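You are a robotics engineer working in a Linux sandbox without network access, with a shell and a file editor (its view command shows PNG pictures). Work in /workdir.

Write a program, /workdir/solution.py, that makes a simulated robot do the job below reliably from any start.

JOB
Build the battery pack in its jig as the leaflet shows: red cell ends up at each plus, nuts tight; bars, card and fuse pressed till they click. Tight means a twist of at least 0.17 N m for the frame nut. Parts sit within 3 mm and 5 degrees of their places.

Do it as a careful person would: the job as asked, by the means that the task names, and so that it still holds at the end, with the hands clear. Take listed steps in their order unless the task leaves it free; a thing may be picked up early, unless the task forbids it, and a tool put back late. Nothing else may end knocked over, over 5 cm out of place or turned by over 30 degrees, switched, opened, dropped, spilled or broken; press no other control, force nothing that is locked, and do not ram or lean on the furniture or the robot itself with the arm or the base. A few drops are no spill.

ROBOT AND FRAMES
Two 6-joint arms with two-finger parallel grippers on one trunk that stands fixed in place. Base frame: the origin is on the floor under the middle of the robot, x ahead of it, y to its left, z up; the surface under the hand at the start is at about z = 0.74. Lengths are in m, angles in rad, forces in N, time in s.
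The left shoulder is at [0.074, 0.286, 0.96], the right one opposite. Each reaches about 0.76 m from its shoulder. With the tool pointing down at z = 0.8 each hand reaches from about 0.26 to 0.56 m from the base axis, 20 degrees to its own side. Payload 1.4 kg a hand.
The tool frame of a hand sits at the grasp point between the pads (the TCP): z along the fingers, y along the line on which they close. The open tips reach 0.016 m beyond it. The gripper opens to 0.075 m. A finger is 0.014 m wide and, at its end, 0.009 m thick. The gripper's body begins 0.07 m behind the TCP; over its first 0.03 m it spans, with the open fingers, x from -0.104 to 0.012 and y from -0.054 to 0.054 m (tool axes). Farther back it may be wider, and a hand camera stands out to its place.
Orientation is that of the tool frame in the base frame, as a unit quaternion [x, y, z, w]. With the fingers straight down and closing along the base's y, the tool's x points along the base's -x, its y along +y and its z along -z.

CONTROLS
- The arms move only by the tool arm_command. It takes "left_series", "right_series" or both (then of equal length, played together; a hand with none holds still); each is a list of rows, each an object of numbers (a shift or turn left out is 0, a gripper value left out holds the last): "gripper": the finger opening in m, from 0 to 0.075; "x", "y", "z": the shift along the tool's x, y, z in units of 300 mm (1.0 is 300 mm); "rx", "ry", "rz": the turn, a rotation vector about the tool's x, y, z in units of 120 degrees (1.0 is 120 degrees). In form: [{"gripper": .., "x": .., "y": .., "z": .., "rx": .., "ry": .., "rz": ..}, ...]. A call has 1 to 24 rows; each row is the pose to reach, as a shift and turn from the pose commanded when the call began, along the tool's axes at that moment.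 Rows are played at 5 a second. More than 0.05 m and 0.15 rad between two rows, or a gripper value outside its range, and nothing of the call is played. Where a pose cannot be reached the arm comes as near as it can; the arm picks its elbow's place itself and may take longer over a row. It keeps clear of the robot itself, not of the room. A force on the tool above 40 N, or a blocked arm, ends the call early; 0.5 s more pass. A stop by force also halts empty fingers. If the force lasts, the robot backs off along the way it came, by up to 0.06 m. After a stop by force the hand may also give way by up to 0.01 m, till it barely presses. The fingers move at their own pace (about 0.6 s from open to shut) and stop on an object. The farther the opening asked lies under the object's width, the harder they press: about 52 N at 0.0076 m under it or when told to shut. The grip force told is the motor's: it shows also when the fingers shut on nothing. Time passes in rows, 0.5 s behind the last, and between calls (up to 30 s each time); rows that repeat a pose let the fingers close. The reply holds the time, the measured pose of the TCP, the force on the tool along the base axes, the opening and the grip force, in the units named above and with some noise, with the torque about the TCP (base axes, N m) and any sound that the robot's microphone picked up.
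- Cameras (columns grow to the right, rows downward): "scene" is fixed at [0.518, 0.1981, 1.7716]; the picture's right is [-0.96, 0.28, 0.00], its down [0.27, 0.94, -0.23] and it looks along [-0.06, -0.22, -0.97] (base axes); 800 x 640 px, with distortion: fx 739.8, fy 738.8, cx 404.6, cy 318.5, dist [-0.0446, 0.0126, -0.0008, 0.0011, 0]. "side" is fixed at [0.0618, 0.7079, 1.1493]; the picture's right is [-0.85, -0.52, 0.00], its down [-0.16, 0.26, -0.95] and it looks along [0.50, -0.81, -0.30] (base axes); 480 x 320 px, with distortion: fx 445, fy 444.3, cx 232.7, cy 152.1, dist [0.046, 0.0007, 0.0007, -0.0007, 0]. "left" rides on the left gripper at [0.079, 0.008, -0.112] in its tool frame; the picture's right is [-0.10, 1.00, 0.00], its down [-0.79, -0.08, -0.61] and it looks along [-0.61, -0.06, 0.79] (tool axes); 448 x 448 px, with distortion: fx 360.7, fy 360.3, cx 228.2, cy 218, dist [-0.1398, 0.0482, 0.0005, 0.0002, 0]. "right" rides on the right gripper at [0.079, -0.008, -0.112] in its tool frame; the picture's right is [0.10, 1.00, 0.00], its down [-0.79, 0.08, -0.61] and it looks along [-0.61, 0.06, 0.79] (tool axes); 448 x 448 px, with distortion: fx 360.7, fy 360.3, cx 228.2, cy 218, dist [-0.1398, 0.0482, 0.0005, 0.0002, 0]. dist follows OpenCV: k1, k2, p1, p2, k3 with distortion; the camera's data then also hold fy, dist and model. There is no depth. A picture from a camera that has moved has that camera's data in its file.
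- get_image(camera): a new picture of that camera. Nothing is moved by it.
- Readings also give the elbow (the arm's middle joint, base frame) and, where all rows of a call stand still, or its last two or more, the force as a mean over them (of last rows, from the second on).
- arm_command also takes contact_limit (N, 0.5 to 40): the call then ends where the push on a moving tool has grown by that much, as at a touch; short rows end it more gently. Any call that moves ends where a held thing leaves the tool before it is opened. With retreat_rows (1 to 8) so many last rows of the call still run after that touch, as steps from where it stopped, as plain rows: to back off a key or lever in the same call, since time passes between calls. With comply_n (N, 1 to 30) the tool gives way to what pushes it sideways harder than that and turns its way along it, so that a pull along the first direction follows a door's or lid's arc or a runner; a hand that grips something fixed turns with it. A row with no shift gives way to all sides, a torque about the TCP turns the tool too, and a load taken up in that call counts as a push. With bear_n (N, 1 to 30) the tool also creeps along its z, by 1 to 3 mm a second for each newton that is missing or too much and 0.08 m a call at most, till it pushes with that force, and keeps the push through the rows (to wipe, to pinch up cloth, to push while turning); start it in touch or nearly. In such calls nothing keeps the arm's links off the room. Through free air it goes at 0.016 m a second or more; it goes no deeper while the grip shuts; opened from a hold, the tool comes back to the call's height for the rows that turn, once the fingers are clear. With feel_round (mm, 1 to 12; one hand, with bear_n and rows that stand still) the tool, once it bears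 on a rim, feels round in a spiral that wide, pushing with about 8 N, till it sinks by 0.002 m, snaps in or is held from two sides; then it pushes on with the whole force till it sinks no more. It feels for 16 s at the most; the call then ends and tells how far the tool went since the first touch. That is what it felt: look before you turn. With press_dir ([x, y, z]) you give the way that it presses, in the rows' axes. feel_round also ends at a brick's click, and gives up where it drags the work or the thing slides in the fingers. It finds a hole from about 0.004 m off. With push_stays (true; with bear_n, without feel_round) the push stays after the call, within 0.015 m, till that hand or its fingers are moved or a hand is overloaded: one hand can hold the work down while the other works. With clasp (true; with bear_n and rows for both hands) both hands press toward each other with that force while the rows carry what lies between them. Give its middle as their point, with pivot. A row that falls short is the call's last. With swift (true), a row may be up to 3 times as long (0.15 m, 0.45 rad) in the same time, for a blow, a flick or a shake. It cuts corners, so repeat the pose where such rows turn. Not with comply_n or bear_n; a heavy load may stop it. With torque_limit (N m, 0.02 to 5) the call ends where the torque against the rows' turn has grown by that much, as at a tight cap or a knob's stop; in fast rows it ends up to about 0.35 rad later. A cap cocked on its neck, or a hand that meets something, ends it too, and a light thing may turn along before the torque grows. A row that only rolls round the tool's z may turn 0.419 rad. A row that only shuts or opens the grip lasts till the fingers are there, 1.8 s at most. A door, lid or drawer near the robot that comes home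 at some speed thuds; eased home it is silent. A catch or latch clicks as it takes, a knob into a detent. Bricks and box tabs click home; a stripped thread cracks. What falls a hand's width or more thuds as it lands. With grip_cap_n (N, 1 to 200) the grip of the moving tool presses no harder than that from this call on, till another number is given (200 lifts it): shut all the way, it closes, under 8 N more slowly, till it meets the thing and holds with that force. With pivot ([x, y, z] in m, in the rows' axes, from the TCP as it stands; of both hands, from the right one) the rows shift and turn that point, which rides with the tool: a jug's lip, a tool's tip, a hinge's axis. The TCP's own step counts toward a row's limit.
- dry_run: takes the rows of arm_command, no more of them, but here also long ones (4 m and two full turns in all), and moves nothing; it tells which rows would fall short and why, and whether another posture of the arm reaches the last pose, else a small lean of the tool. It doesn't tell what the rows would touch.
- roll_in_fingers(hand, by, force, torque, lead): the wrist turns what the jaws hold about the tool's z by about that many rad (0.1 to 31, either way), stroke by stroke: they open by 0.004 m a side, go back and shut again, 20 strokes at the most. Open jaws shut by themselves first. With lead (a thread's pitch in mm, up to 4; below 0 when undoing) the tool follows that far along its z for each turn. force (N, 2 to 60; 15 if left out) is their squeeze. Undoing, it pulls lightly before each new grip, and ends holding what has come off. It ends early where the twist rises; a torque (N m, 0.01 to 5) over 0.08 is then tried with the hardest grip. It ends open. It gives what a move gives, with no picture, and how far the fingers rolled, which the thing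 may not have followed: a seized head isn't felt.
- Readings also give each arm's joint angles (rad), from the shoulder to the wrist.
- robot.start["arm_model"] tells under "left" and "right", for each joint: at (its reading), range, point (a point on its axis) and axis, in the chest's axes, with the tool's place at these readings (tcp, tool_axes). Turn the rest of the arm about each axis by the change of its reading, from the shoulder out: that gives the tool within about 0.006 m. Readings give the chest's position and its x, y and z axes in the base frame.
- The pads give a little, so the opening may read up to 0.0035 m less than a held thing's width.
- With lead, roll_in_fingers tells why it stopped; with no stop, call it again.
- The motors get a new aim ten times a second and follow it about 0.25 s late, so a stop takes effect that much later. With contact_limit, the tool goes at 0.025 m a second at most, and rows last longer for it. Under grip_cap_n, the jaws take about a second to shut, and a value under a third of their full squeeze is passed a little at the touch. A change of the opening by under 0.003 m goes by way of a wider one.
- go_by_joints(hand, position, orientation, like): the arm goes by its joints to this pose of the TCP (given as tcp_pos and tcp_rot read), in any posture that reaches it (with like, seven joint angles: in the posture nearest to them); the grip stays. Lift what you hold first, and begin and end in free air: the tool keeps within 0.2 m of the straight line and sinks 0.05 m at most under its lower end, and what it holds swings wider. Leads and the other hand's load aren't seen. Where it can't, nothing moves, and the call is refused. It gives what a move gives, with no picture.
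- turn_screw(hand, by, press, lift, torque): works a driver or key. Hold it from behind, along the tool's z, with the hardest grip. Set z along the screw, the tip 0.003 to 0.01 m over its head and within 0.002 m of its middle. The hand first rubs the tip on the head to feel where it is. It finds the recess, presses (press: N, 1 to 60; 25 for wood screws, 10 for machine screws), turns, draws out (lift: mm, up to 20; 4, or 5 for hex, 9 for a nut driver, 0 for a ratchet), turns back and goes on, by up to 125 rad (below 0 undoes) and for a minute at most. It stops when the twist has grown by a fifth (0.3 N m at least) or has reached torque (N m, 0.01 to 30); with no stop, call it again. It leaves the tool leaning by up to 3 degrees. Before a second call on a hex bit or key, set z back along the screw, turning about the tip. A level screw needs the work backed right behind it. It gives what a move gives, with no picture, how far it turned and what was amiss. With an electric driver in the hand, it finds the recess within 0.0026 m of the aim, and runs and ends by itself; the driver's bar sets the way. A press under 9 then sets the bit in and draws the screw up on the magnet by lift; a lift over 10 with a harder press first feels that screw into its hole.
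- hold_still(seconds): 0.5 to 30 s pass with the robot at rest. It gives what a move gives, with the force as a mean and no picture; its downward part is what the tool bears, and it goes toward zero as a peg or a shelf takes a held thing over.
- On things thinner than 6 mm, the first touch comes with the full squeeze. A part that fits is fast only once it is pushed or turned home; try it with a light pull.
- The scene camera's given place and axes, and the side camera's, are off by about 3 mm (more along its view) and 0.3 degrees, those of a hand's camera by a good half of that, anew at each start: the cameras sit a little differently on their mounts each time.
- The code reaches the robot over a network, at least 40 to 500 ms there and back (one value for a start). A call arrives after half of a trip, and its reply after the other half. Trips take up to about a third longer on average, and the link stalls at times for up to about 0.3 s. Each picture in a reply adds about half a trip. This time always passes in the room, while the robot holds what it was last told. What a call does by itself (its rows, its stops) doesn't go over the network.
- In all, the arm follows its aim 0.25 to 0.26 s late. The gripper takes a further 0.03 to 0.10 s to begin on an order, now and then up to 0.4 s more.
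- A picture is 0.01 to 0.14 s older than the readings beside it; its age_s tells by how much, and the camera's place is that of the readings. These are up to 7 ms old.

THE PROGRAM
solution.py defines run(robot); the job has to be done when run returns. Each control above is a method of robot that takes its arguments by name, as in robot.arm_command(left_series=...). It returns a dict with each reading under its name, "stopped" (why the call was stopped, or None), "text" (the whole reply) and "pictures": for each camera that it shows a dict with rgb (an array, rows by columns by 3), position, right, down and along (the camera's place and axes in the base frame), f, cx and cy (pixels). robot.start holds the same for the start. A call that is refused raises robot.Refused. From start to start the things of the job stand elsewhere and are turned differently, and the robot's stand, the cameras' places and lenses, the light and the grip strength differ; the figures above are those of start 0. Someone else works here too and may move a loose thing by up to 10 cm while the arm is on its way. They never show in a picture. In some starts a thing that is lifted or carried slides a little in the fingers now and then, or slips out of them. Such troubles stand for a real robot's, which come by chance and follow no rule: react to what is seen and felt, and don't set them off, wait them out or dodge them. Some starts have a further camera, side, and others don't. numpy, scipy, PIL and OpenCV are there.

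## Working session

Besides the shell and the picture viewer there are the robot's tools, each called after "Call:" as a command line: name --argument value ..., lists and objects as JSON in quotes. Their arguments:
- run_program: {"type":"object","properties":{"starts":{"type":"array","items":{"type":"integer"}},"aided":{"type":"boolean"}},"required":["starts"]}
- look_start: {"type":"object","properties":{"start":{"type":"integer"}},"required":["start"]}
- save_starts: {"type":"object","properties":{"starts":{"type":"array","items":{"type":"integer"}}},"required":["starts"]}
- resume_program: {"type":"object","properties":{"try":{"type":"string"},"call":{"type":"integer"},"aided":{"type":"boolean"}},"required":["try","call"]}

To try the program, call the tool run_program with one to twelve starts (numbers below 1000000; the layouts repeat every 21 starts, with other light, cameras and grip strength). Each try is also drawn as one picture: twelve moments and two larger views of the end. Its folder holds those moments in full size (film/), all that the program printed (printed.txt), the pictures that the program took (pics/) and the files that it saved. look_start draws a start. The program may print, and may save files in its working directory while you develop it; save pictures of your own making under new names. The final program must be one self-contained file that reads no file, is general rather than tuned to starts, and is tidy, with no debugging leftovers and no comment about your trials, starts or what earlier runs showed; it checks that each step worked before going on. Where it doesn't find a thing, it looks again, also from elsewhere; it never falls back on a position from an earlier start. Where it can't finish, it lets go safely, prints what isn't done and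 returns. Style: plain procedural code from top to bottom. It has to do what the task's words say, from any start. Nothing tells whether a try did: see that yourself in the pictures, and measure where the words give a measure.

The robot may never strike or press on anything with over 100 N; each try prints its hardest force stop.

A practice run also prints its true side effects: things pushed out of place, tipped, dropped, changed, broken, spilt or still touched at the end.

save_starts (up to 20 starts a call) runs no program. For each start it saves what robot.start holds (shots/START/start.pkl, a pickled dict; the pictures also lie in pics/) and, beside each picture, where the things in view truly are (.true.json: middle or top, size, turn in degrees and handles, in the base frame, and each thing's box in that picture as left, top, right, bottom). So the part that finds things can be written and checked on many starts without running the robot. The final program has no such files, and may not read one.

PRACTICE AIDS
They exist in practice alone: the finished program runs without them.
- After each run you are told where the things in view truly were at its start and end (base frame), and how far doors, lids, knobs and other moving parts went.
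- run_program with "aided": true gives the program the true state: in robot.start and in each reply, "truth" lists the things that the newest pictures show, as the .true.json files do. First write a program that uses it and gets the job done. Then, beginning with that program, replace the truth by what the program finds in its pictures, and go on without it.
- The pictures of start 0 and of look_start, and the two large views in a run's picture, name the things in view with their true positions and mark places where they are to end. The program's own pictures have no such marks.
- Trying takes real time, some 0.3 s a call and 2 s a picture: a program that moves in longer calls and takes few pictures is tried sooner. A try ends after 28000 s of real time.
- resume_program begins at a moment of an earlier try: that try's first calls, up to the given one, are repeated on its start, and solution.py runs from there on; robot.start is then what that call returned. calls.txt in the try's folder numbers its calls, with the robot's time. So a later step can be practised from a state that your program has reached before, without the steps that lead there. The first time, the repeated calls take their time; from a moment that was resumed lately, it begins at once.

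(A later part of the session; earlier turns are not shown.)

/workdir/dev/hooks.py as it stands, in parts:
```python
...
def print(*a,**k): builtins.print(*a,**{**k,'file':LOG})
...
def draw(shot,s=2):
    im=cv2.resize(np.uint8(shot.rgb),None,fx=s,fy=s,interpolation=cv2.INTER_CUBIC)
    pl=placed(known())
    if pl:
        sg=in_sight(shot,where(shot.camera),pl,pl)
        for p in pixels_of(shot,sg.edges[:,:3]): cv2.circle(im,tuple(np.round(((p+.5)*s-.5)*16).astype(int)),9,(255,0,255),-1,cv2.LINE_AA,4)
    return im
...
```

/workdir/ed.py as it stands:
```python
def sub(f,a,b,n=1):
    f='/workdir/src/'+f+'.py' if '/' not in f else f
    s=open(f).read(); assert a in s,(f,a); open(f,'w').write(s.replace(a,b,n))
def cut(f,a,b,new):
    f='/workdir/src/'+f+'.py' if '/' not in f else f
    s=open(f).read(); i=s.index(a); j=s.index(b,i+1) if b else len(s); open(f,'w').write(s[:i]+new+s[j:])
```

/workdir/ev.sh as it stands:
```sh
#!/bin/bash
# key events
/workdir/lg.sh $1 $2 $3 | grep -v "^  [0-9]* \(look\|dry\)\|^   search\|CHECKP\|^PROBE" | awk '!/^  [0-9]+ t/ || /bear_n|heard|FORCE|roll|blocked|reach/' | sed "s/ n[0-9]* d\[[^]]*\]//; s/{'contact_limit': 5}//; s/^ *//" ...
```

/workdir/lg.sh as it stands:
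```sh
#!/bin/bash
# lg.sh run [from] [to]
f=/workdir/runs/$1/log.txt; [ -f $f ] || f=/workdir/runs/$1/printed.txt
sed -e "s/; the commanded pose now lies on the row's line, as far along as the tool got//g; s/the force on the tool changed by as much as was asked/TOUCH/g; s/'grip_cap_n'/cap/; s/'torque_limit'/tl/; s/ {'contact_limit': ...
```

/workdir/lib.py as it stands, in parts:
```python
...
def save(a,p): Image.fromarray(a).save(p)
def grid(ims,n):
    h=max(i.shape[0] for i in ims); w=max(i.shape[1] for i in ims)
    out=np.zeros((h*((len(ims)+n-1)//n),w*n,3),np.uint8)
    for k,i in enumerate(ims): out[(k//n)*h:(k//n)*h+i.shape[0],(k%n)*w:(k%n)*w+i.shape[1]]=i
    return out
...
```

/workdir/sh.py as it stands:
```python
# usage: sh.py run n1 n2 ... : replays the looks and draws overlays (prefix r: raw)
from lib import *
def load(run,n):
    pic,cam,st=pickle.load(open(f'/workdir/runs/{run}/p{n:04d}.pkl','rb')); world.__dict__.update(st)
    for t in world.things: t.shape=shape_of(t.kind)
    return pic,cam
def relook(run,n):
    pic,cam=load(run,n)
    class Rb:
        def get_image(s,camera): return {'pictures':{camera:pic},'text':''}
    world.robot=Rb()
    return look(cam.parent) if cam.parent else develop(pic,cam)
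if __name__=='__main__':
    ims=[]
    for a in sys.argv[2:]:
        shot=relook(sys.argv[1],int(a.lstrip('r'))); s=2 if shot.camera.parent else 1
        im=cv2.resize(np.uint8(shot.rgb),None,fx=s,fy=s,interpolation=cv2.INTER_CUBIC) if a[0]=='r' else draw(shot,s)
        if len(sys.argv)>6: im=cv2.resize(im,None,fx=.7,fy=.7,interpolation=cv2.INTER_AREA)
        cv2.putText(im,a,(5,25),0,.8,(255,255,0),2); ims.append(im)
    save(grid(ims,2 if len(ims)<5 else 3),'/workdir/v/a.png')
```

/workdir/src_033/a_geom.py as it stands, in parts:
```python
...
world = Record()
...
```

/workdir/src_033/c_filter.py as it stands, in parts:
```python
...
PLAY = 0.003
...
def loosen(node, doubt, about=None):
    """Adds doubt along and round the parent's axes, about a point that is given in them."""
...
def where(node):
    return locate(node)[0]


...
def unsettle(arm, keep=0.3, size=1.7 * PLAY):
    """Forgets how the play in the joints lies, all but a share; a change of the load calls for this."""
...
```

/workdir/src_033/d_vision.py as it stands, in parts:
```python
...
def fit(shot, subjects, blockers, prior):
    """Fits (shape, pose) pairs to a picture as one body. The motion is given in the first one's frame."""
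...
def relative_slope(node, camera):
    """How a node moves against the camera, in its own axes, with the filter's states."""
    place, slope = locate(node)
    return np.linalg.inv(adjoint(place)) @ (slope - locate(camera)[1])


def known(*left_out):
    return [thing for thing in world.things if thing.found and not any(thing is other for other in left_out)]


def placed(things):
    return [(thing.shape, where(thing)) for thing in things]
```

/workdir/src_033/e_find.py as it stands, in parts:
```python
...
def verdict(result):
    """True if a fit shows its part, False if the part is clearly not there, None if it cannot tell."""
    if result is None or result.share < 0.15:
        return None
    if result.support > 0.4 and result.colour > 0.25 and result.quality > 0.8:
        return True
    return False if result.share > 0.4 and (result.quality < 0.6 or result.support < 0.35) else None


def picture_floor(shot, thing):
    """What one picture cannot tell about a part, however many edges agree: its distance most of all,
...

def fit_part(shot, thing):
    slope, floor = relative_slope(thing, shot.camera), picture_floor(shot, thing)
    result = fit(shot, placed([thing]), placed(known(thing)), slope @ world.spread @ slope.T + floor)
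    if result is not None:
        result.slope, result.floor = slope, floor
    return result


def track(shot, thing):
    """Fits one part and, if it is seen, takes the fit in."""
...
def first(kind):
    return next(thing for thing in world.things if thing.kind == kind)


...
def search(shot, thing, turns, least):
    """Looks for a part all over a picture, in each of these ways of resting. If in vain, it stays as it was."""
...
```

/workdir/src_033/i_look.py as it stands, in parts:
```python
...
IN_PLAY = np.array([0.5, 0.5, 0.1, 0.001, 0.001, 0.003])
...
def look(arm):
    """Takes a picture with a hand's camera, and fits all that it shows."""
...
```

```bash
cd /workdir && export OMP_NUM_THREADS=1 && python sh.py 033_start323 724 r724 738 r738 && cat > y1.py <<'E'
from sh import *
import lib
for n in map(int,sys.argv[2:]):
    shot=relook(sys.argv[1],n)
    print(n,[(t.kind[:6],t.seen,round(t.result.support,2),round(t.result.share,2)) for t in world.things if t.found and getattr(t,'result',None) is not None and t.seen is not None])
    h=first('holder'); f=first('fuse'); print('   ', (np.linalg.inv(where(h))@where(f))[:3,3]-(-18.7,50.1,6.5), first('frame').local[:3,3], h.local[:3,3])
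E
python y1.py 033_start323 722 724 733 738
```

```text
722 [('frame', True, np.float64(0.94), np.float64(0.19)), ('yellow', True, np.float64(0.74), np.float64(0.48)), ('red ba', True, np.float64(0.77), np.float64(0.42)), ('fuse', True, np.float64(0.8), np.float64(0.3))]
    [ 1.65 -2.04 33.37] [13.09  0.28 61.26] [ 1.25  0.6  10.88]
724 [('frame', True, np.float64(0.9), np.float64(0.17)), ('yellow', True, np.float64(0.64), np.float64(0.49)), ('red ba', True, np.float64(0.77), np.float64(0.38)), ('fuse', True, np.float64(0.68), np.float64(0.3))]
    [ 0.78 -0.02 17.68] [13.09  0.28 61.26] [ 1.26  0.74 10.82]
733 [('frame', True, np.float64(0.96), np.float64(0.16)), ('yellow', True, np.float64(0.92), np.float64(0.49)), ('red ba', True, np.float64(0.79), np.float64(0.39)), ('fuse', True, np.float64(0.8), np.float64(0.3))]
    [ 2.61  0.47 14.03] [13.09  0.28 61.25] [ 1.53  0.94 10.59]
738 [('frame', True, np.float64(0.93), np.float64(0.17)), ('yellow', True, np.float64(0.92), np.float64(0.49)), ('red ba', True, np.float64(0.78), np.float64(0.39)), ('fuse', True, np.float64(0.71), np.float64(0.3))]
    [ 0.32  0.6  18.43] [13.09  0.28 61.24] [ 1.59  0.45 10.52]
```

View /workdir/v/a.png

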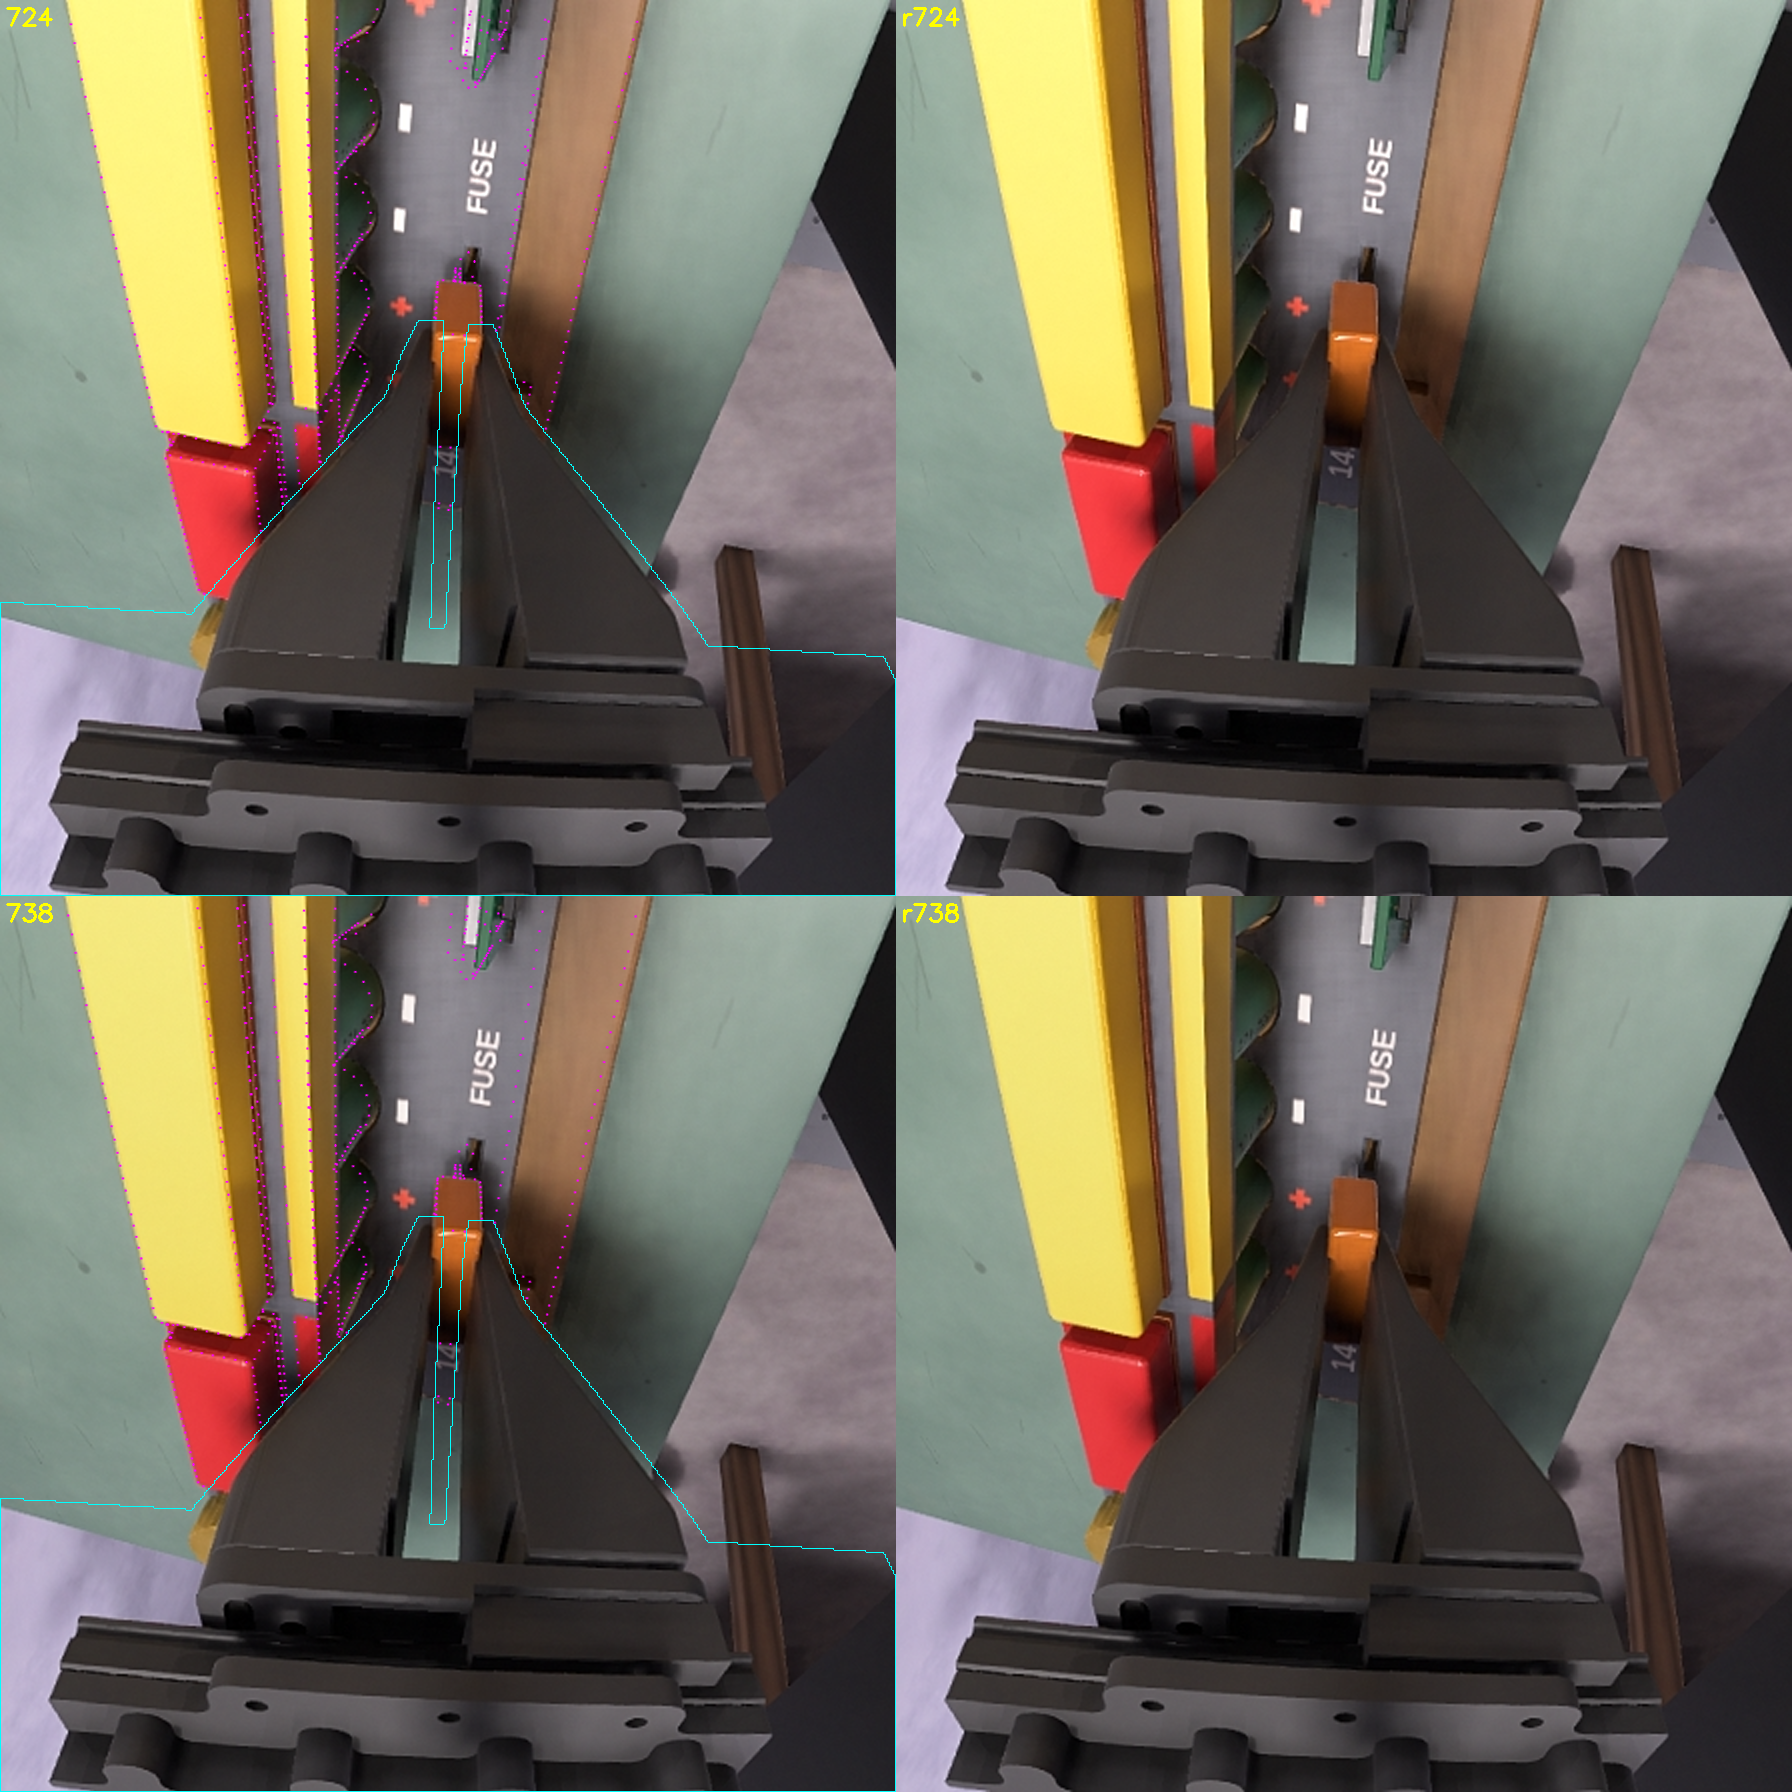

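```bash
cd /workdir && cat lib.py | head -30; cat > y1.py <<'E'
from sh import *
import lib
for n in map(int,sys.argv[2:]):
    shot=relook(sys.argv[1],n)
    print(n,[(t.kind[:6],t.seen,float(round(t.result.support,2)),float(round(t.result.colour,2)),float(round(t.result.share,2))) for t in world.things if t.found and getattr(t,'result',None) is not None])
    h=first('holder'); f=first('fuse'); print('   ', (np.linalg.inv(where(h))@where(f))[:3,3]-(-18.7,50.1,6.5), first('frame').local[:3,3], h.local[:3,3])
E
OMP_NUM_THREADS=1 python y1.py 033_start323 722 724 733 738
```

```text
import pickle,time,sys,os,glob
def source(parts):
    return ''.join(open(f'/workdir/src/{p}.py').read() for p in parts)
PARTS=['a_geom','col']+sorted(os.path.basename(p)[:-3] for p in glob.glob('/workdir/src/[b-y]_*.py'))
for p in PARTS: exec(compile(open(f'/workdir/src/{p}.py').read(),p+'.py','exec'))
from PIL import Image
np.set_printoptions(linewidth=200,suppress=True,precision=2)
def save(a,p): Image.fromarray(a).save(p)
def grid(ims,n):
    h=max(i.shape[0] for i in ims); w=max(i.shape[1] for i in ims)
    out=np.zeros((h*((len(ims)+n-1)//n),w*n,3),np.uint8)
    for k,i in enumerate(ims): out[(k//n)*h:(k//n)*h+i.shape[0],(k%n)*w:(k%n)*w+i.shape[1]]=i
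    return out
def getviews(run):
    L,s=pickle.load(open(f'/workdir/runs/{run}/log.pkl','rb')); V=[]
    for l in L:
        if 'pic' in l[2]:
            c=dict(l[2]['pic']); c['name']=l[1]['camera']; c['state']=l[2]['state']; V.append(c)
    return V,s
def logged(c):
    for a in world.arms:
        note_pose(a,camera_pose(c)@np.linalg.inv(a.mount) if a.name==c['name'] else read_pose(c['state'],a.name)); a.gap=1000*c['state'][a.name+'_finger_gap']
    return develop(c,world.scene if c['name']=='scene' else [a for a in world.arms if a.name==c['name']][0].camera)
def draw(shot,s=2,extra=()):
    im=cv2.resize(np.uint8(shot.rgb),None,fx=s,fy=s,interpolation=cv2.INTER_CUBIC)
    cs,_=cv2.findContours(cv2.resize(shot.mask,None,fx=s,fy=s),cv2.RETR_LIST,cv2.CHAIN_APPROX_NONE); cv2.drawContours(im,cs,-1,(0,255,255),1)
    pl=placed(known())+list(extra)
    if pl:
        sg=in_sight(shot,where(shot.camera),pl,pl)
        for p in pixels_of(shot,sg.edges[:,:3]): cv2.circle(im,tuple(np.round(((p+.5)*s-.5)*16).astype(int)),9,(255,0,255),-1,cv2.LINE_AA,4)
722 [('jig', None, 0.9, 0.66, 0.08), ('holder', None, 0.75, 0.61, 0.14), ('frame', True, 0.94, 0.45, 0.19), ('yellow', True, 0.74, 0.77, 0.48), ('card', None, 0.59, 0.83, 0.08), ('red ba', True, 0.77, 0.81, 0.42), ('fuse', True, 0.8, 0.75, 0.3)]
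    [ 1.65 -2.04 33.37] [13.09  0.28 61.26] [ 1.25  0.6  10.88]
724 [('jig', None, 0.9, 0.72, 0.07), ('holder', None, 0.77, 0.61, 0.13), ('frame', True, 0.9, 0.43, 0.17), ('yellow', True, 0.64, 0.68, 0.49), ('card', None, 0.58, 0.84, 0.08), ('red ba', True, 0.77, 0.79, 0.38), ('fuse', True, 0.68, 0.72, 0.3)]
    [ 0.78 -0.02 17.68] [13.09  0.28 61.26] [ 1.26  0.74 10.82]
733 [('jig', None, 0.85, 0.69, 0.07), ('holder', None, 0.81, 0.64, 0.14), ('frame', True, 0.96, 0.45, 0.16), ('yellow', True, 0.92, 0.72, 0.49), ('card', None, 0.7, 0.86, 0.07), ('red ba', True, 0.79, 0.79, 0.39), ('fuse', True, 0.8, 0.73, 0.3)]
    [ 2.61  0.47 14.03] [13.09  0.28 61.25] [ 1.53  0.94 10.59]
738 [('jig', None, 0.86, 0.71, 0.07), ('holder', None, 0.66, 0.63, 0.1), ('frame', True, 0.93, 0.43, 0.17), ('yellow', True, 0.92, 0.75, 0.49), ('card', None, 0.74, 0.87, 0.07), ('red ba', True, 0.78, 0.79, 0.39), ('fuse', True, 0.71, 0.72, 0.3)]
    [ 0.32  0.6  18.43] [13.09  0.28 61.24] [ 1.59  0.45 10.52]
```

```bash
cd /workdir && cat > y2.py <<'E'
# for looks in line_up of thin parts: holder share and effect of a lower threshold
from sh import *
import lib,re
old=lib.verdict
def new(result):
    if result is not None and result.share<0.15 and result.n>=50 and result.support>0.5 and result.colour>0.25 and result.quality>0.8: return True
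    return old(result)
_fit=lib.fit
_is=lib.in_sight
LAST=[0]
def ins(*a):
    r=_is(*a); LAST[0]=len(r.edges); return r
lib.in_sight=ins
def fit2(*a):
    r=_fit(*a)
    if r is not None: r.n=LAST[0]
    return r
lib.fit=fit2
for run in sys.argv[2:]:
    L=open(f'runs/{run}/log.txt').read().split('\n'); kind=None; ns=[]; c=0
    for l in L:
        if l.startswith('PICK'): kind=re.search(r'lean \S+ (.*) (left|right) at',l).group(1) if 'to holder' in l else None
        if 'AIM' in l: c=0
        m=re.match(r'\s+(\d+) look',l)
        if m and kind and re.search(sys.argv[1],kind):
            c+=1
            if c==2 and sum(k==kind for k,_ in ns)<2: ns.append((kind,int(m.group(1))))
    for kind,n in ns:
        out=[]
        for v in old,new:
            lib.verdict=v; shot=relook(run,n); h=first('holder'); t=shot.camera.parent.held
            if t is None: break
            out.append((np.linalg.inv(where(h))@where(t))[:3,3])
        if len(out)==2: print(run,n,kind,'holder',h.result and (round(h.result.share,2),h.result.n,round(h.result.support,2)),'jig',first('jig').result and (first('jig').result.n,round(first('jig').result.support,2)),'change',out[1]-out[0],flush=True)
E
export OMP_NUM_THREADS=1; (python y2.py 'card|fuse' 033_start323 033_start308 033_start306 033_start307 033_start309 033_start310 > o1.txt 2>&1 &); python y2.py 'card|fuse' 033_start312 033_start313 033_start314 033_start320 033_start326 > o2.txt 2>&1; sleep 5; cat o1.txt o2.txt | sed 's/np.float64//g'
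```

```text
033_start323 662 card holder ((0.13), 98, (0.81)) jig (40, (0.95)) change [ 0.37  0.28 -0.27]
033_start323 724 fuse holder ((0.13), 95, (0.77)) jig (40, (0.9)) change [ 0.74  1.41 -0.76]
033_start308 620 card holder ((0.11), 83, (0.71)) jig (41, (0.97)) change [ 0.07  0.46 -0.01]
033_start308 695 fuse holder ((0.1), 72, (0.75)) jig (36, (0.92)) change [ 0.92  0.7  -0.84]
033_start306 730 card holder ((0.38), 265, (0.84)) jig (141, (0.65)) change [0. 0. 0.]
033_start306 770 fuse holder ((0.38), 253, (0.86)) jig (141, (0.52)) change [0. 0. 0.]
033_start306 782 fuse holder ((0.38), 253, (0.87)) jig (143, (0.55)) change [0. 0. 0.]
033_start307 738 card holder ((0.38), 264, (0.63)) jig (166, (0.64)) change [0. 0. 0.]
033_start307 783 fuse holder ((0.38), 253, (0.86)) jig (117, (0.52)) change [0. 0. 0.]
033_start309 717 card holder ((0.41), 284, (0.81)) jig (118, (0.51)) change [0. 0. 0.]
033_start309 780 fuse holder ((0.31), 137, (0.94)) jig (143, (0.44)) change [0. 0. 0.]
033_start310 730 card holder ((0.38), 267, (0.81)) jig (185, (0.56)) change [0. 0. 0.]
033_start310 781 fuse holder ((0.27), 193, (0.79)) jig (136, (0.82)) change [0. 0. 0.]
033_start312 612 card holder ((0.42), 288, (0.8)) jig (165, (0.53)) change [0. 0. 0.]
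033_start312 671 fuse holder ((0.3), 134, (0.95)) jig (151, (0.49)) change [0. 0. 0.]
033_start312 682 fuse holder ((0.32), 140, (0.92)) jig (149, (0.5)) change [0. 0. 0.]
033_start313 632 card holder ((0.38), 267, (0.63)) jig (159, (0.6)) change [0. 0. 0.]
033_start313 674 fuse holder ((0.38), 251, (0.82)) jig (122, (0.52)) change [0. 0. 0.]
033_start314 613 card holder ((0.39), 274, (0.86)) jig (138, (0.71)) change [0. 0. 0.]
033_start314 733 fuse holder ((0.38), 253, (0.88)) jig (140, (0.57)) change [0. 0. 0.]
033_start320 623 card holder ((0.42), 284, (0.86)) jig (93, (0.67)) change [-0.03 -0.01 -0.01]
033_start320 647 fuse holder ((0.36), 243, (0.9)) jig (107, (0.67)) change [0.01 0.02 0.08]
033_start320 674 fuse holder ((0.37), 246, (0.88)) jig (105, (0.66)) change [ 0.  0. -0.]
033_start326 731 card holder ((0.43), 288, (0.87)) jig (65, (0.62)) change [-0.    0.01 -0.01]
033_start326 779 fuse holder ((0.16), 113, (0.92)) jig (148, (0.85)) change [0. 0. 0.]
033_start326 805 fuse holder ((0.27), 193, (0.77)) jig (150, (0.81)) change [0. 0. 0.]
```

```bash
cd /workdir && cat > e1.py <<'E'
from ed import *
sub('e_find','''    if result is None or result.share < 0.15:
        return None
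    if result.support''','''    if result is None:
        return None
    if result.support''')
sub('e_find','''def fit_part(shot, thing):
    slope, floor = relative_slope(thing, shot.camera), picture_floor(shot, thing)
    result = fit(shot, placed([thing]), placed(known(thing)), slope @ world.spread @ slope.T + floor)
    if result is not None:
        result.slope, result.floor = slope, floor
    return result
''','''def fit_part(shot, thing):
    """Fits one part, if enough of it is in sight; of a long one, a small share is enough."""
    slope, floor = relative_slope(thing, shot.camera), picture_floor(shot, thing)
    result = fit(shot, placed([thing]), placed(known(thing)), slope @ world.spread @ slope.T + floor)
    if result is None or result.share < min(0.15, 9 / thing.shape.radius):
        return None
    result.slope, result.floor = slope, floor
    return result
''')
E
python e1.py; cat > y3.py <<'E'
from sh import *
ims=[]
for a in sys.argv[1:]:
    run,n=a.split(':'); shot=relook(run,int(n)); arm=shot.camera.parent
    for k in range(2):
        h=first('holder'); print(a,(np.linalg.inv(where(h))@where(arm.held))[:3,3]-(-18.7,50.1,6.5), [(t.kind,t.seen) for t in world.things if t.seen is not None])
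        ims.append(draw(shot,3)[100:900,200:1100])
        unsettle(arm,0.8,PLAY); loosen(h,IN_PLAY); shot=look(arm)
save(grid(ims,2),'/workdir/v/a.png')
E
OMP_NUM_THREADS=1 python y3.py 033_start323:724 033_start323:738
```

```text
033_start323:724 [ 1.52  1.39 16.91] [('jig', True), ('holder', True), ('frame', True), ('yellow bar', True), ('red bar', True), ('fuse', True)]
033_start323:724 [ 1.61  1.4  16.81] [('jig', True), ('holder', True), ('frame', True), ('yellow bar', True), ('red bar', True), ('fuse', True)]
033_start323:738 [ 2.54  1.66 19.39] [('jig', True), ('holder', True), ('fuse', True)]
033_start323:738 [ 2.18  2.31 18.51] [('jig', True), ('holder', True), ('red bar', True), ('fuse', True)]
```

View /workdir/v/a.png

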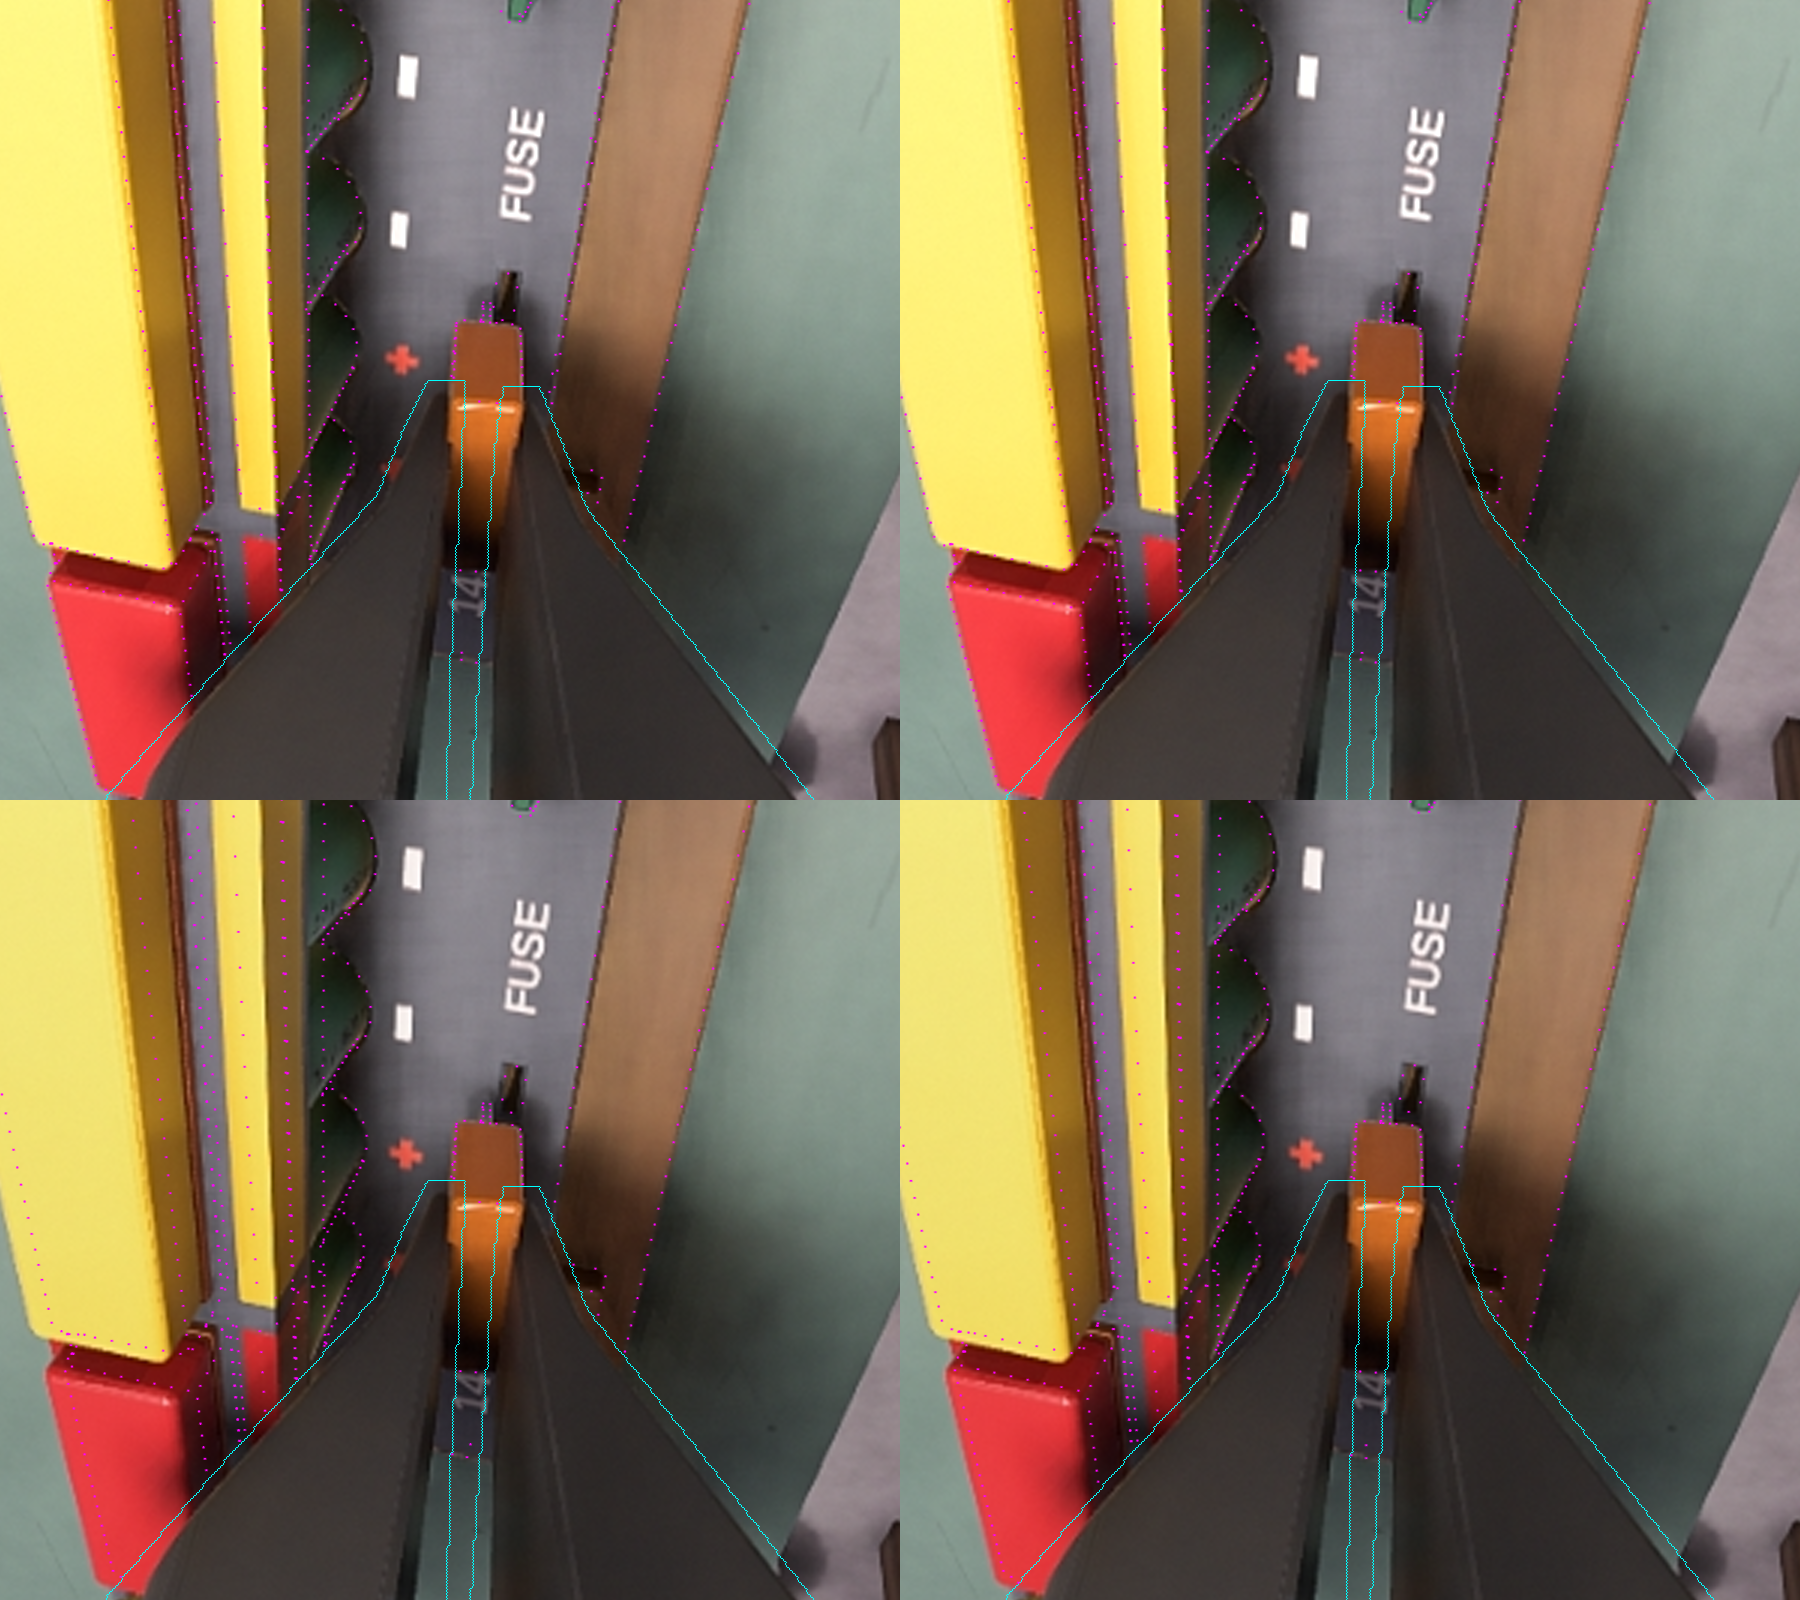

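```bash
cd /workdir && grep -h "PICK.*fuse" runs/033_start*/log.txt runs/032_start*/log.txt | cut -c1-130 | head -70; W=170 ./ev.sh 033_start310 760 900 | head -120
```

```text
PICK w28 to node lean 0.00 fuse right at[467.9 -491.7 739.9] cost 16.7 legs 2 pitch 5/5 pad[-5.2 0.0 22.0]
PICK w28 to holder lean 0.00 fuse right at[361.5 -304.8 739.9] cost 7.7 legs 1 pitch -25/65 pad[-7.6 0.0 26.0]
PICK w28 to node lean 0.00 fuse right at[490.5 -519.8 747.6] cost 18.4 legs 2 pitch 25/25 pad[-7.6 0.0 22.0]
PICK w28 to holder lean 0.00 fuse right at[320.2 -383.1 747.6] cost 7.7 legs 1 pitch -25/65 pad[-7.6 0.0 26.0]
PICK w28 to node lean 0.00 fuse right at[557.4 -236.4 746.6] cost 44.3 legs 2 pitch -5/-5 pad[-5.2 0.0 22.0]
PICK w28 to card rack lean 0.17 fuse right at[272.7 -412.8 746.6] cost 33.4 legs 1 pitch -25/65 pad[-7.6 0.0 22.0]
PICK w9 to holder lean 0.17 fuse right at[447.7 -391.4 748.4] cost 48.2 legs 1 pitch 5/5 pad[0.0 0.0 26.0]
PICK w28 to node lean 0.00 fuse right at[474.8 -279.9 740.2] cost 16.2 legs 2 pitch 5/5 pad[5.2 0.0 22.0]
PICK w28 to holder lean 0.00 fuse right at[386.2 -232.5 740.2] cost 7.5 legs 1 pitch -20/70 pad[7.6 -0.0 22.0]
PICK w28 to node lean 0.00 fuse left at[461.5 45.6 745.5] cost 21.5 legs 2 pitch 0/0 pad[5.2 0.0 26.0]
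PICK w28 to holder lean 0.00 fuse right at[330.8 270.5 745.7] cost 11.4 legs 1 pitch 55/-35 pad[7.6 0.0 26.0]
PICK w28 to holder lean 0.00 fuse right at[352.7 128.7 766.4] cost 7.2 legs 1 pitch 65/55 pad[3.0 -0.0 26.0]
PICK w28 to node lean 0.00 fuse right at[347.8 113.6 830.6] cost 21.0 legs 2 pitch 29/-10 pad[-5.2 0.0 22.0]
PICK w28 to holder lean 0.17 fuse right at[297.0 98.9 755.9] cost 21.4 legs 1 pitch 19/70 pad[-7.6 0.0 26.0]
PICK w28 to holder lean 0.00 fuse right at[350.0 121.3 764.0] cost 8.4 legs 1 pitch 55/55 pad[-5.2 0.0 26.0]
PICK w28 to holder lean 0.00 fuse right at[332.8 133.2 758.1] cost 12.9 legs 1 pitch -36/-35 pad[-7.6 0.0 26.0]
PICK w28 to holder lean 0.00 fuse right at[340.6 126.6 759.6] cost 8.1 legs 1 pitch 51/55 pad[-3.0 0.0 26.0]
PICK w28 to holder lean 0.00 fuse right at[385.2 -41.6 763.2] cost 10.0 legs 1 pitch 55/-35 pad[5.2 0.0 26.0]
PICK w28 to node lean 0.00 fuse right at[541.1 -372.9 742.0] cost 17.9 legs 2 pitch 20/20 pad[-7.6 0.0 22.0]
PICK w28 to holder lean 0.00 fuse right at[373.4 -332.7 741.9] cost 7.5 legs 1 pitch -20/70 pad[-7.6 0.0 22.0]
PICK w28 to node lean 0.00 fuse right at[349.6 -280.6 742.2] cost 24.3 legs 2 pitch 5/5 pad[5.2 0.0 22.0]
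PICK w28 to holder lean -0.17 fuse right at[379.8 -374.6 742.2] cost 15.6 legs 1 pitch -15/75 pad[5.2 -0.0 22.0]
PICK w28 to node lean 0.00 fuse left at[542.8 34.4 741.4] cost 18.6 legs 2 pitch 30/30 pad[7.6 0.0 22.0]
PICK w28 to holder lean 0.00 fuse right at[329.3 -253.8 741.4] cost 7.8 legs 1 pitch -25/65 pad[7.6 -0.0 26.0]
PICK w28 to holder lean 0.27 fuse right at[357.4 -310.9 744.1] cost 23.7 legs 1 pitch -10/80 pad[-5.2 0.0 26.0]
PICK w28 to holder lean 0.17 fuse right at[349.4 -41.2 767.2] cost 24.8 legs 1 pitch 59/75 pad[-3.0 0.0 26.0]
PICK w28 to card rack lean -0.17 fuse right at[381.4 -270.9 743.4] cost 34.1 legs 1 pitch -25/65 pad[7.6 -0.0 22.0]
PICK w9 to holder lean -0.17 fuse right at[444.3 -408.3 745.1] cost 48.2 legs 1 pitch 5/5 pad[0.0 0.0 26.0]
PICK w9 to holder lean -0.17 fuse right at[445.1 -405.0 744.0] cost 51.5 legs 1 pitch 16/15 pad[0.0 0.0 26.0]
PICK w9 to holder lean -0.27 fuse right at[444.7 -407.3 746.3] cost 55.3 legs 1 pitch 25/25 pad[0.0 0.0 26.0]
PICK w9 to holder lean -0.17 fuse right at[445.3 -407.8 745.2] cost 53.8 legs 1 pitch 0/0 pad[0.0 0.0 29.0]
PICK w28 to node lean 0.00 fuse right at[405.2 -357.9 743.6] cost 21.8 legs 2 pitch 5/5 pad[-7.6 0.0 22.0]
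PICK w28 to holder lean 0.00 fuse right at[419.2 -204.4 743.6] cost 11.3 legs 1 pitch 50/-40 pad[-7.6 0.0 26.0]
PICK w28 to holder lean 0.17 fuse right at[456.0 -5.2 743.7] cost 21.7 legs 1 pitch 40/-50 pad[-7.6 0.0 22.0]
PICK w28 to node lean 0.00 fuse right at[602.3 -206.9 747.3] cost 19.2 legs 2 pitch 35/35 pad[-7.6 0.0 22.0]
PICK w28 to holder lean 0.00 fuse right at[312.4 -166.6 747.4] cost 7.8 legs 1 pitch -25/65 pad[-7.6 0.0 26.0]
PICK w28 to node lean 0.00 fuse right at[735.8 -293.6 745.4] cost 25.0 legs 2 pitch 45/45 pad[7.6 0.0 26.0]
PICK w28 to holder lean 0.00 fuse left at[394.8 149.1 745.5] cost 9.7 legs 1 pitch 50/-40 pad[7.6 0.0 26.0]
PICK w28 to holder lean 0.27 fuse right at[346.8 -323.9 739.5] cost 23.7 legs 1 pitch -10/80 pad[-5.2 0.0 26.0]
PICK w28 to holder lean 0.00 fuse right at[344.8 -56.6 762.7] cost 13.7 legs 1 pitch 64/65 pad[3.0 0.0 22.0]
PICK w28 to holder lean 0.00 fuse right at[420.3 -262.0 748.0] cost 10.7 legs 1 pitch -25/65 pad[7.6 -0.0 26.0]
PICK w28 to card rack lean -0.17 fuse right at[384.0 -262.8 740.8] cost 34.1 legs 1 pitch -25/65 pad[7.6 -0.0 22.0]
PICK w9 to holder lean -0.17 fuse right at[448.7 -398.3 742.6] cost 48.6 legs 1 pitch 5/5 pad[0.0 0.0 29.0]
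PICK w28 to node lean 0.00 fuse left at[301.9 -18.5 759.7] cost 48.2 legs 2 pitch 5/5 pad[5.2 -0.0 26.0]
PICK w28 to card rack lean 0.00 fuse right at[346.6 -236.5 752.9] cost 27.4 legs 1 pitch -35/55 pad[5.2 -0.0 26.0]
PICK w28 to card rack lean 0.00 fuse right at[344.0 -241.1 760.0] cost 30.8 legs 1 pitch -35/55 pad[0.0 0.0 26.0]
PICK w28 to card rack lean -0.17 fuse right at[343.6 -230.5 760.0] cost 33.4 legs 1 pitch -20/70 pad[3.0 -0.0 26.0]
PICK w28 to node lean 0.00 fuse right at[407.8 -159.9 765.2] cost 42.2 legs 2 pitch 4/5 pad[5.2 -0.0 22.0]
PICK w28 to card rack lean 0.00 fuse right at[344.2 -241.2 760.1] cost 35.8 legs 1 pitch -35/55 pad[0.0 0.0 26.0]
PICK w28 to card rack lean -0.17 fuse right at[344.0 -230.5 760.1] cost 38.4 legs 1 pitch -20/70 pad[3.0 -0.0 26.0]
PICK w28 to holder lean -0.27 fuse left at[334.1 -4.1 759.9] cost 30.2 legs 1 pitch 60/-30 pad[7.6 0.0 26.0]
PICK w28 to node lean 0.00 fuse right at[262.0 -22.0 750.4] cost 54.2 legs 2 pitch -3/30 pad[7.6 0.0 26.0]
PICK w28 to node lean 0.00 fuse right at[376.9 -167.7 744.7] cost 19.6 legs 2 pitch 30/30 pad[-7.6 0.0 22.0]
PICK w28 to holder lean 0.00 fuse right at[309.4 -169.0 744.7] cost 9.3 legs 1 pitch -25/65 pad[-7.6 0.0 26.0]
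PICK w28 to node lean 0.00 fuse right at[426.0 -274.7 745.1] cost 20.9 legs 2 pitch 20/20 pad[7.6 0.0 22.0]
PICK w28 to holder lean 0.00 fuse left at[327.0 174.1 745.2] cost 11.1 legs 1 pitch -25/65 pad[7.6 -0.0 26.0]
PICK w28 to node lean 0.00 fuse right at[421.0 -377.3 746.9] cost 20.7 legs 2 pitch 10/10 pad[-7.6 0.0 22.0]
PICK w28 to holder lean 0.00 fuse right at[441.6 -223.3 746.9] cost 11.2 legs 1 pitch 50/-40 pad[-7.6 0.0 26.0]
PICK w28 to holder lean 0.00 fuse right at[330.8 270.5 745.7] cost 11.4 legs 1 pitch 55/-35 pad[7.6 0 26.0]
AIM [-1.2 0] 11.2
SLID fuse 1.4
lower fuse [-0.8 -0.1 13.5] -> [2.9 0.1 9.8][0.0 -1.5 -0.5]
in? True fuse out 9.0 [3.0 2.4 8.7][-0.1 -4.2 -0.1]
790 t1607 r got[-2.7 -4.3 -5.5] F[0.6 1.5 7.2] gap27.7 {'bear_n': 20, 'feel_round': 3}  right hand out of reach, approached as far as the arm can: row 10
bear_down fuse [3.0 2.4 8.7] -> [5.6 -0.1 6.8][2.4 -10.0 -0.8]
in? False fuse out 8.0 [5.6 -0.1 6.8][2.4 -10.0 -0.8]
PICK w28 to holder lean 0.00 fuse right at[352.7 128.7 766.4] cost 7.2 legs 1 pitch 65/55 pad[3.0 0 26.0]
LOSE fuse [352.6 128.7 766.4]
TROUBLE the fuse is not where it was
CLEAR HANDS
in? False fuse out 73.0 [0.5 -14.9 71.0][-1.0 -129.6 -12.0]
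PICK w28 to node lean 0.00 fuse right at[347.8 113.6 830.6] cost 21.0 legs 2 pitch 29/-10 pad[-5.2 0 22.0]
TROUBLE the fuse is not where it was
CLEAR HANDS
in? False fuse out -2.9 [-50.5 -29.1 -3.9][-75.8 1.7 -160.5]
PICK w28 to holder lean 0.17 fuse right at[297.0 98.9 755.9] cost 21.4 legs 1 pitch 19/70 pad[-7.6 0 26.0]
TROUBLE the fuse is not where it was
CLEAR HANDS
in? True fuse out -2.7 [-0.8 0 -2.9][-0.9 -0.8 179.8]
THUMB fuse left z [-0. -0. -1.] x [-0.  1. -0.]
820 t1690 l got[-0.4 1.0 -3.6] F[-3.3 -2.2 24.9] gap0.0 {'bear_n': 25} 
TROUBLE the fuse is not fast in its place
CLEAR HANDS
in? False fuse out 8.1 [2.3 -7.2 4.5][0.4 26.3 177.1]
PICK w28 to holder lean 0.00 fuse right at[350.0 121.3 764.0] cost 8.4 legs 1 pitch 55/55 pad[-5.2 0 26.0]
LOSE fuse [349.7 121.1 764.1]
TROUBLE the fuse is not where it was
CLEAR HANDS
in? True fuse out -1.8 [-1.5 -1.2 -1.9][-0.9 0.1 179.9]
THUMB fuse left z [ 0. -0. -1.] x [-0.  1. -0.]
TROUBLE the fuse is not where it was
CLEAR HANDS
in? False fuse out -1.6 [-13.9 4.9 -1.7][-1.1 0 178.8]
PICK w28 to holder lean 0.00 fuse right at[332.8 133.2 758.1] cost 12.9 legs 1 pitch -36/-35 pad[-7.6 0 26.0]
LOSE fuse [324.1 134.3 758.8]
TROUBLE the fingers missed the fuse
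CLEAR HANDS
in? False fuse out 85.5 [1.7 -19.8 78.8][-135.7 -25.6 62.2]
FETCH fuse 0
LOSE fuse [347.9 108.6 838.7]
TROUBLE the fuse is not where it was
CLEAR HANDS
in? False fuse out 0.1 [-5.0 -1.7 -0.3][5.7 0.6 179.6]
PICK w28 to holder lean 0.00 fuse right at[340.6 126.6 759.6] cost 8.1 legs 1 pitch 51/55 pad[-3.0 0 26.0]
AIM [-1.2 0] 11.2
TROUBLE the fuse has shifted too far in the fingers
CLEAR HANDS
PUT fuse [497.1 -204.7 747.0]
AIM [-1.2 0] 12.2
TROUBLE the fuse has shifted too far in the fingers
PUT fuse [497.1 -204.7 747.0]
AIM [-1.2 0] 11.2
TROUBLE the fuse has shifted too far in the fingers
LOSE fuse [498.0 -202.7 747.7]
```

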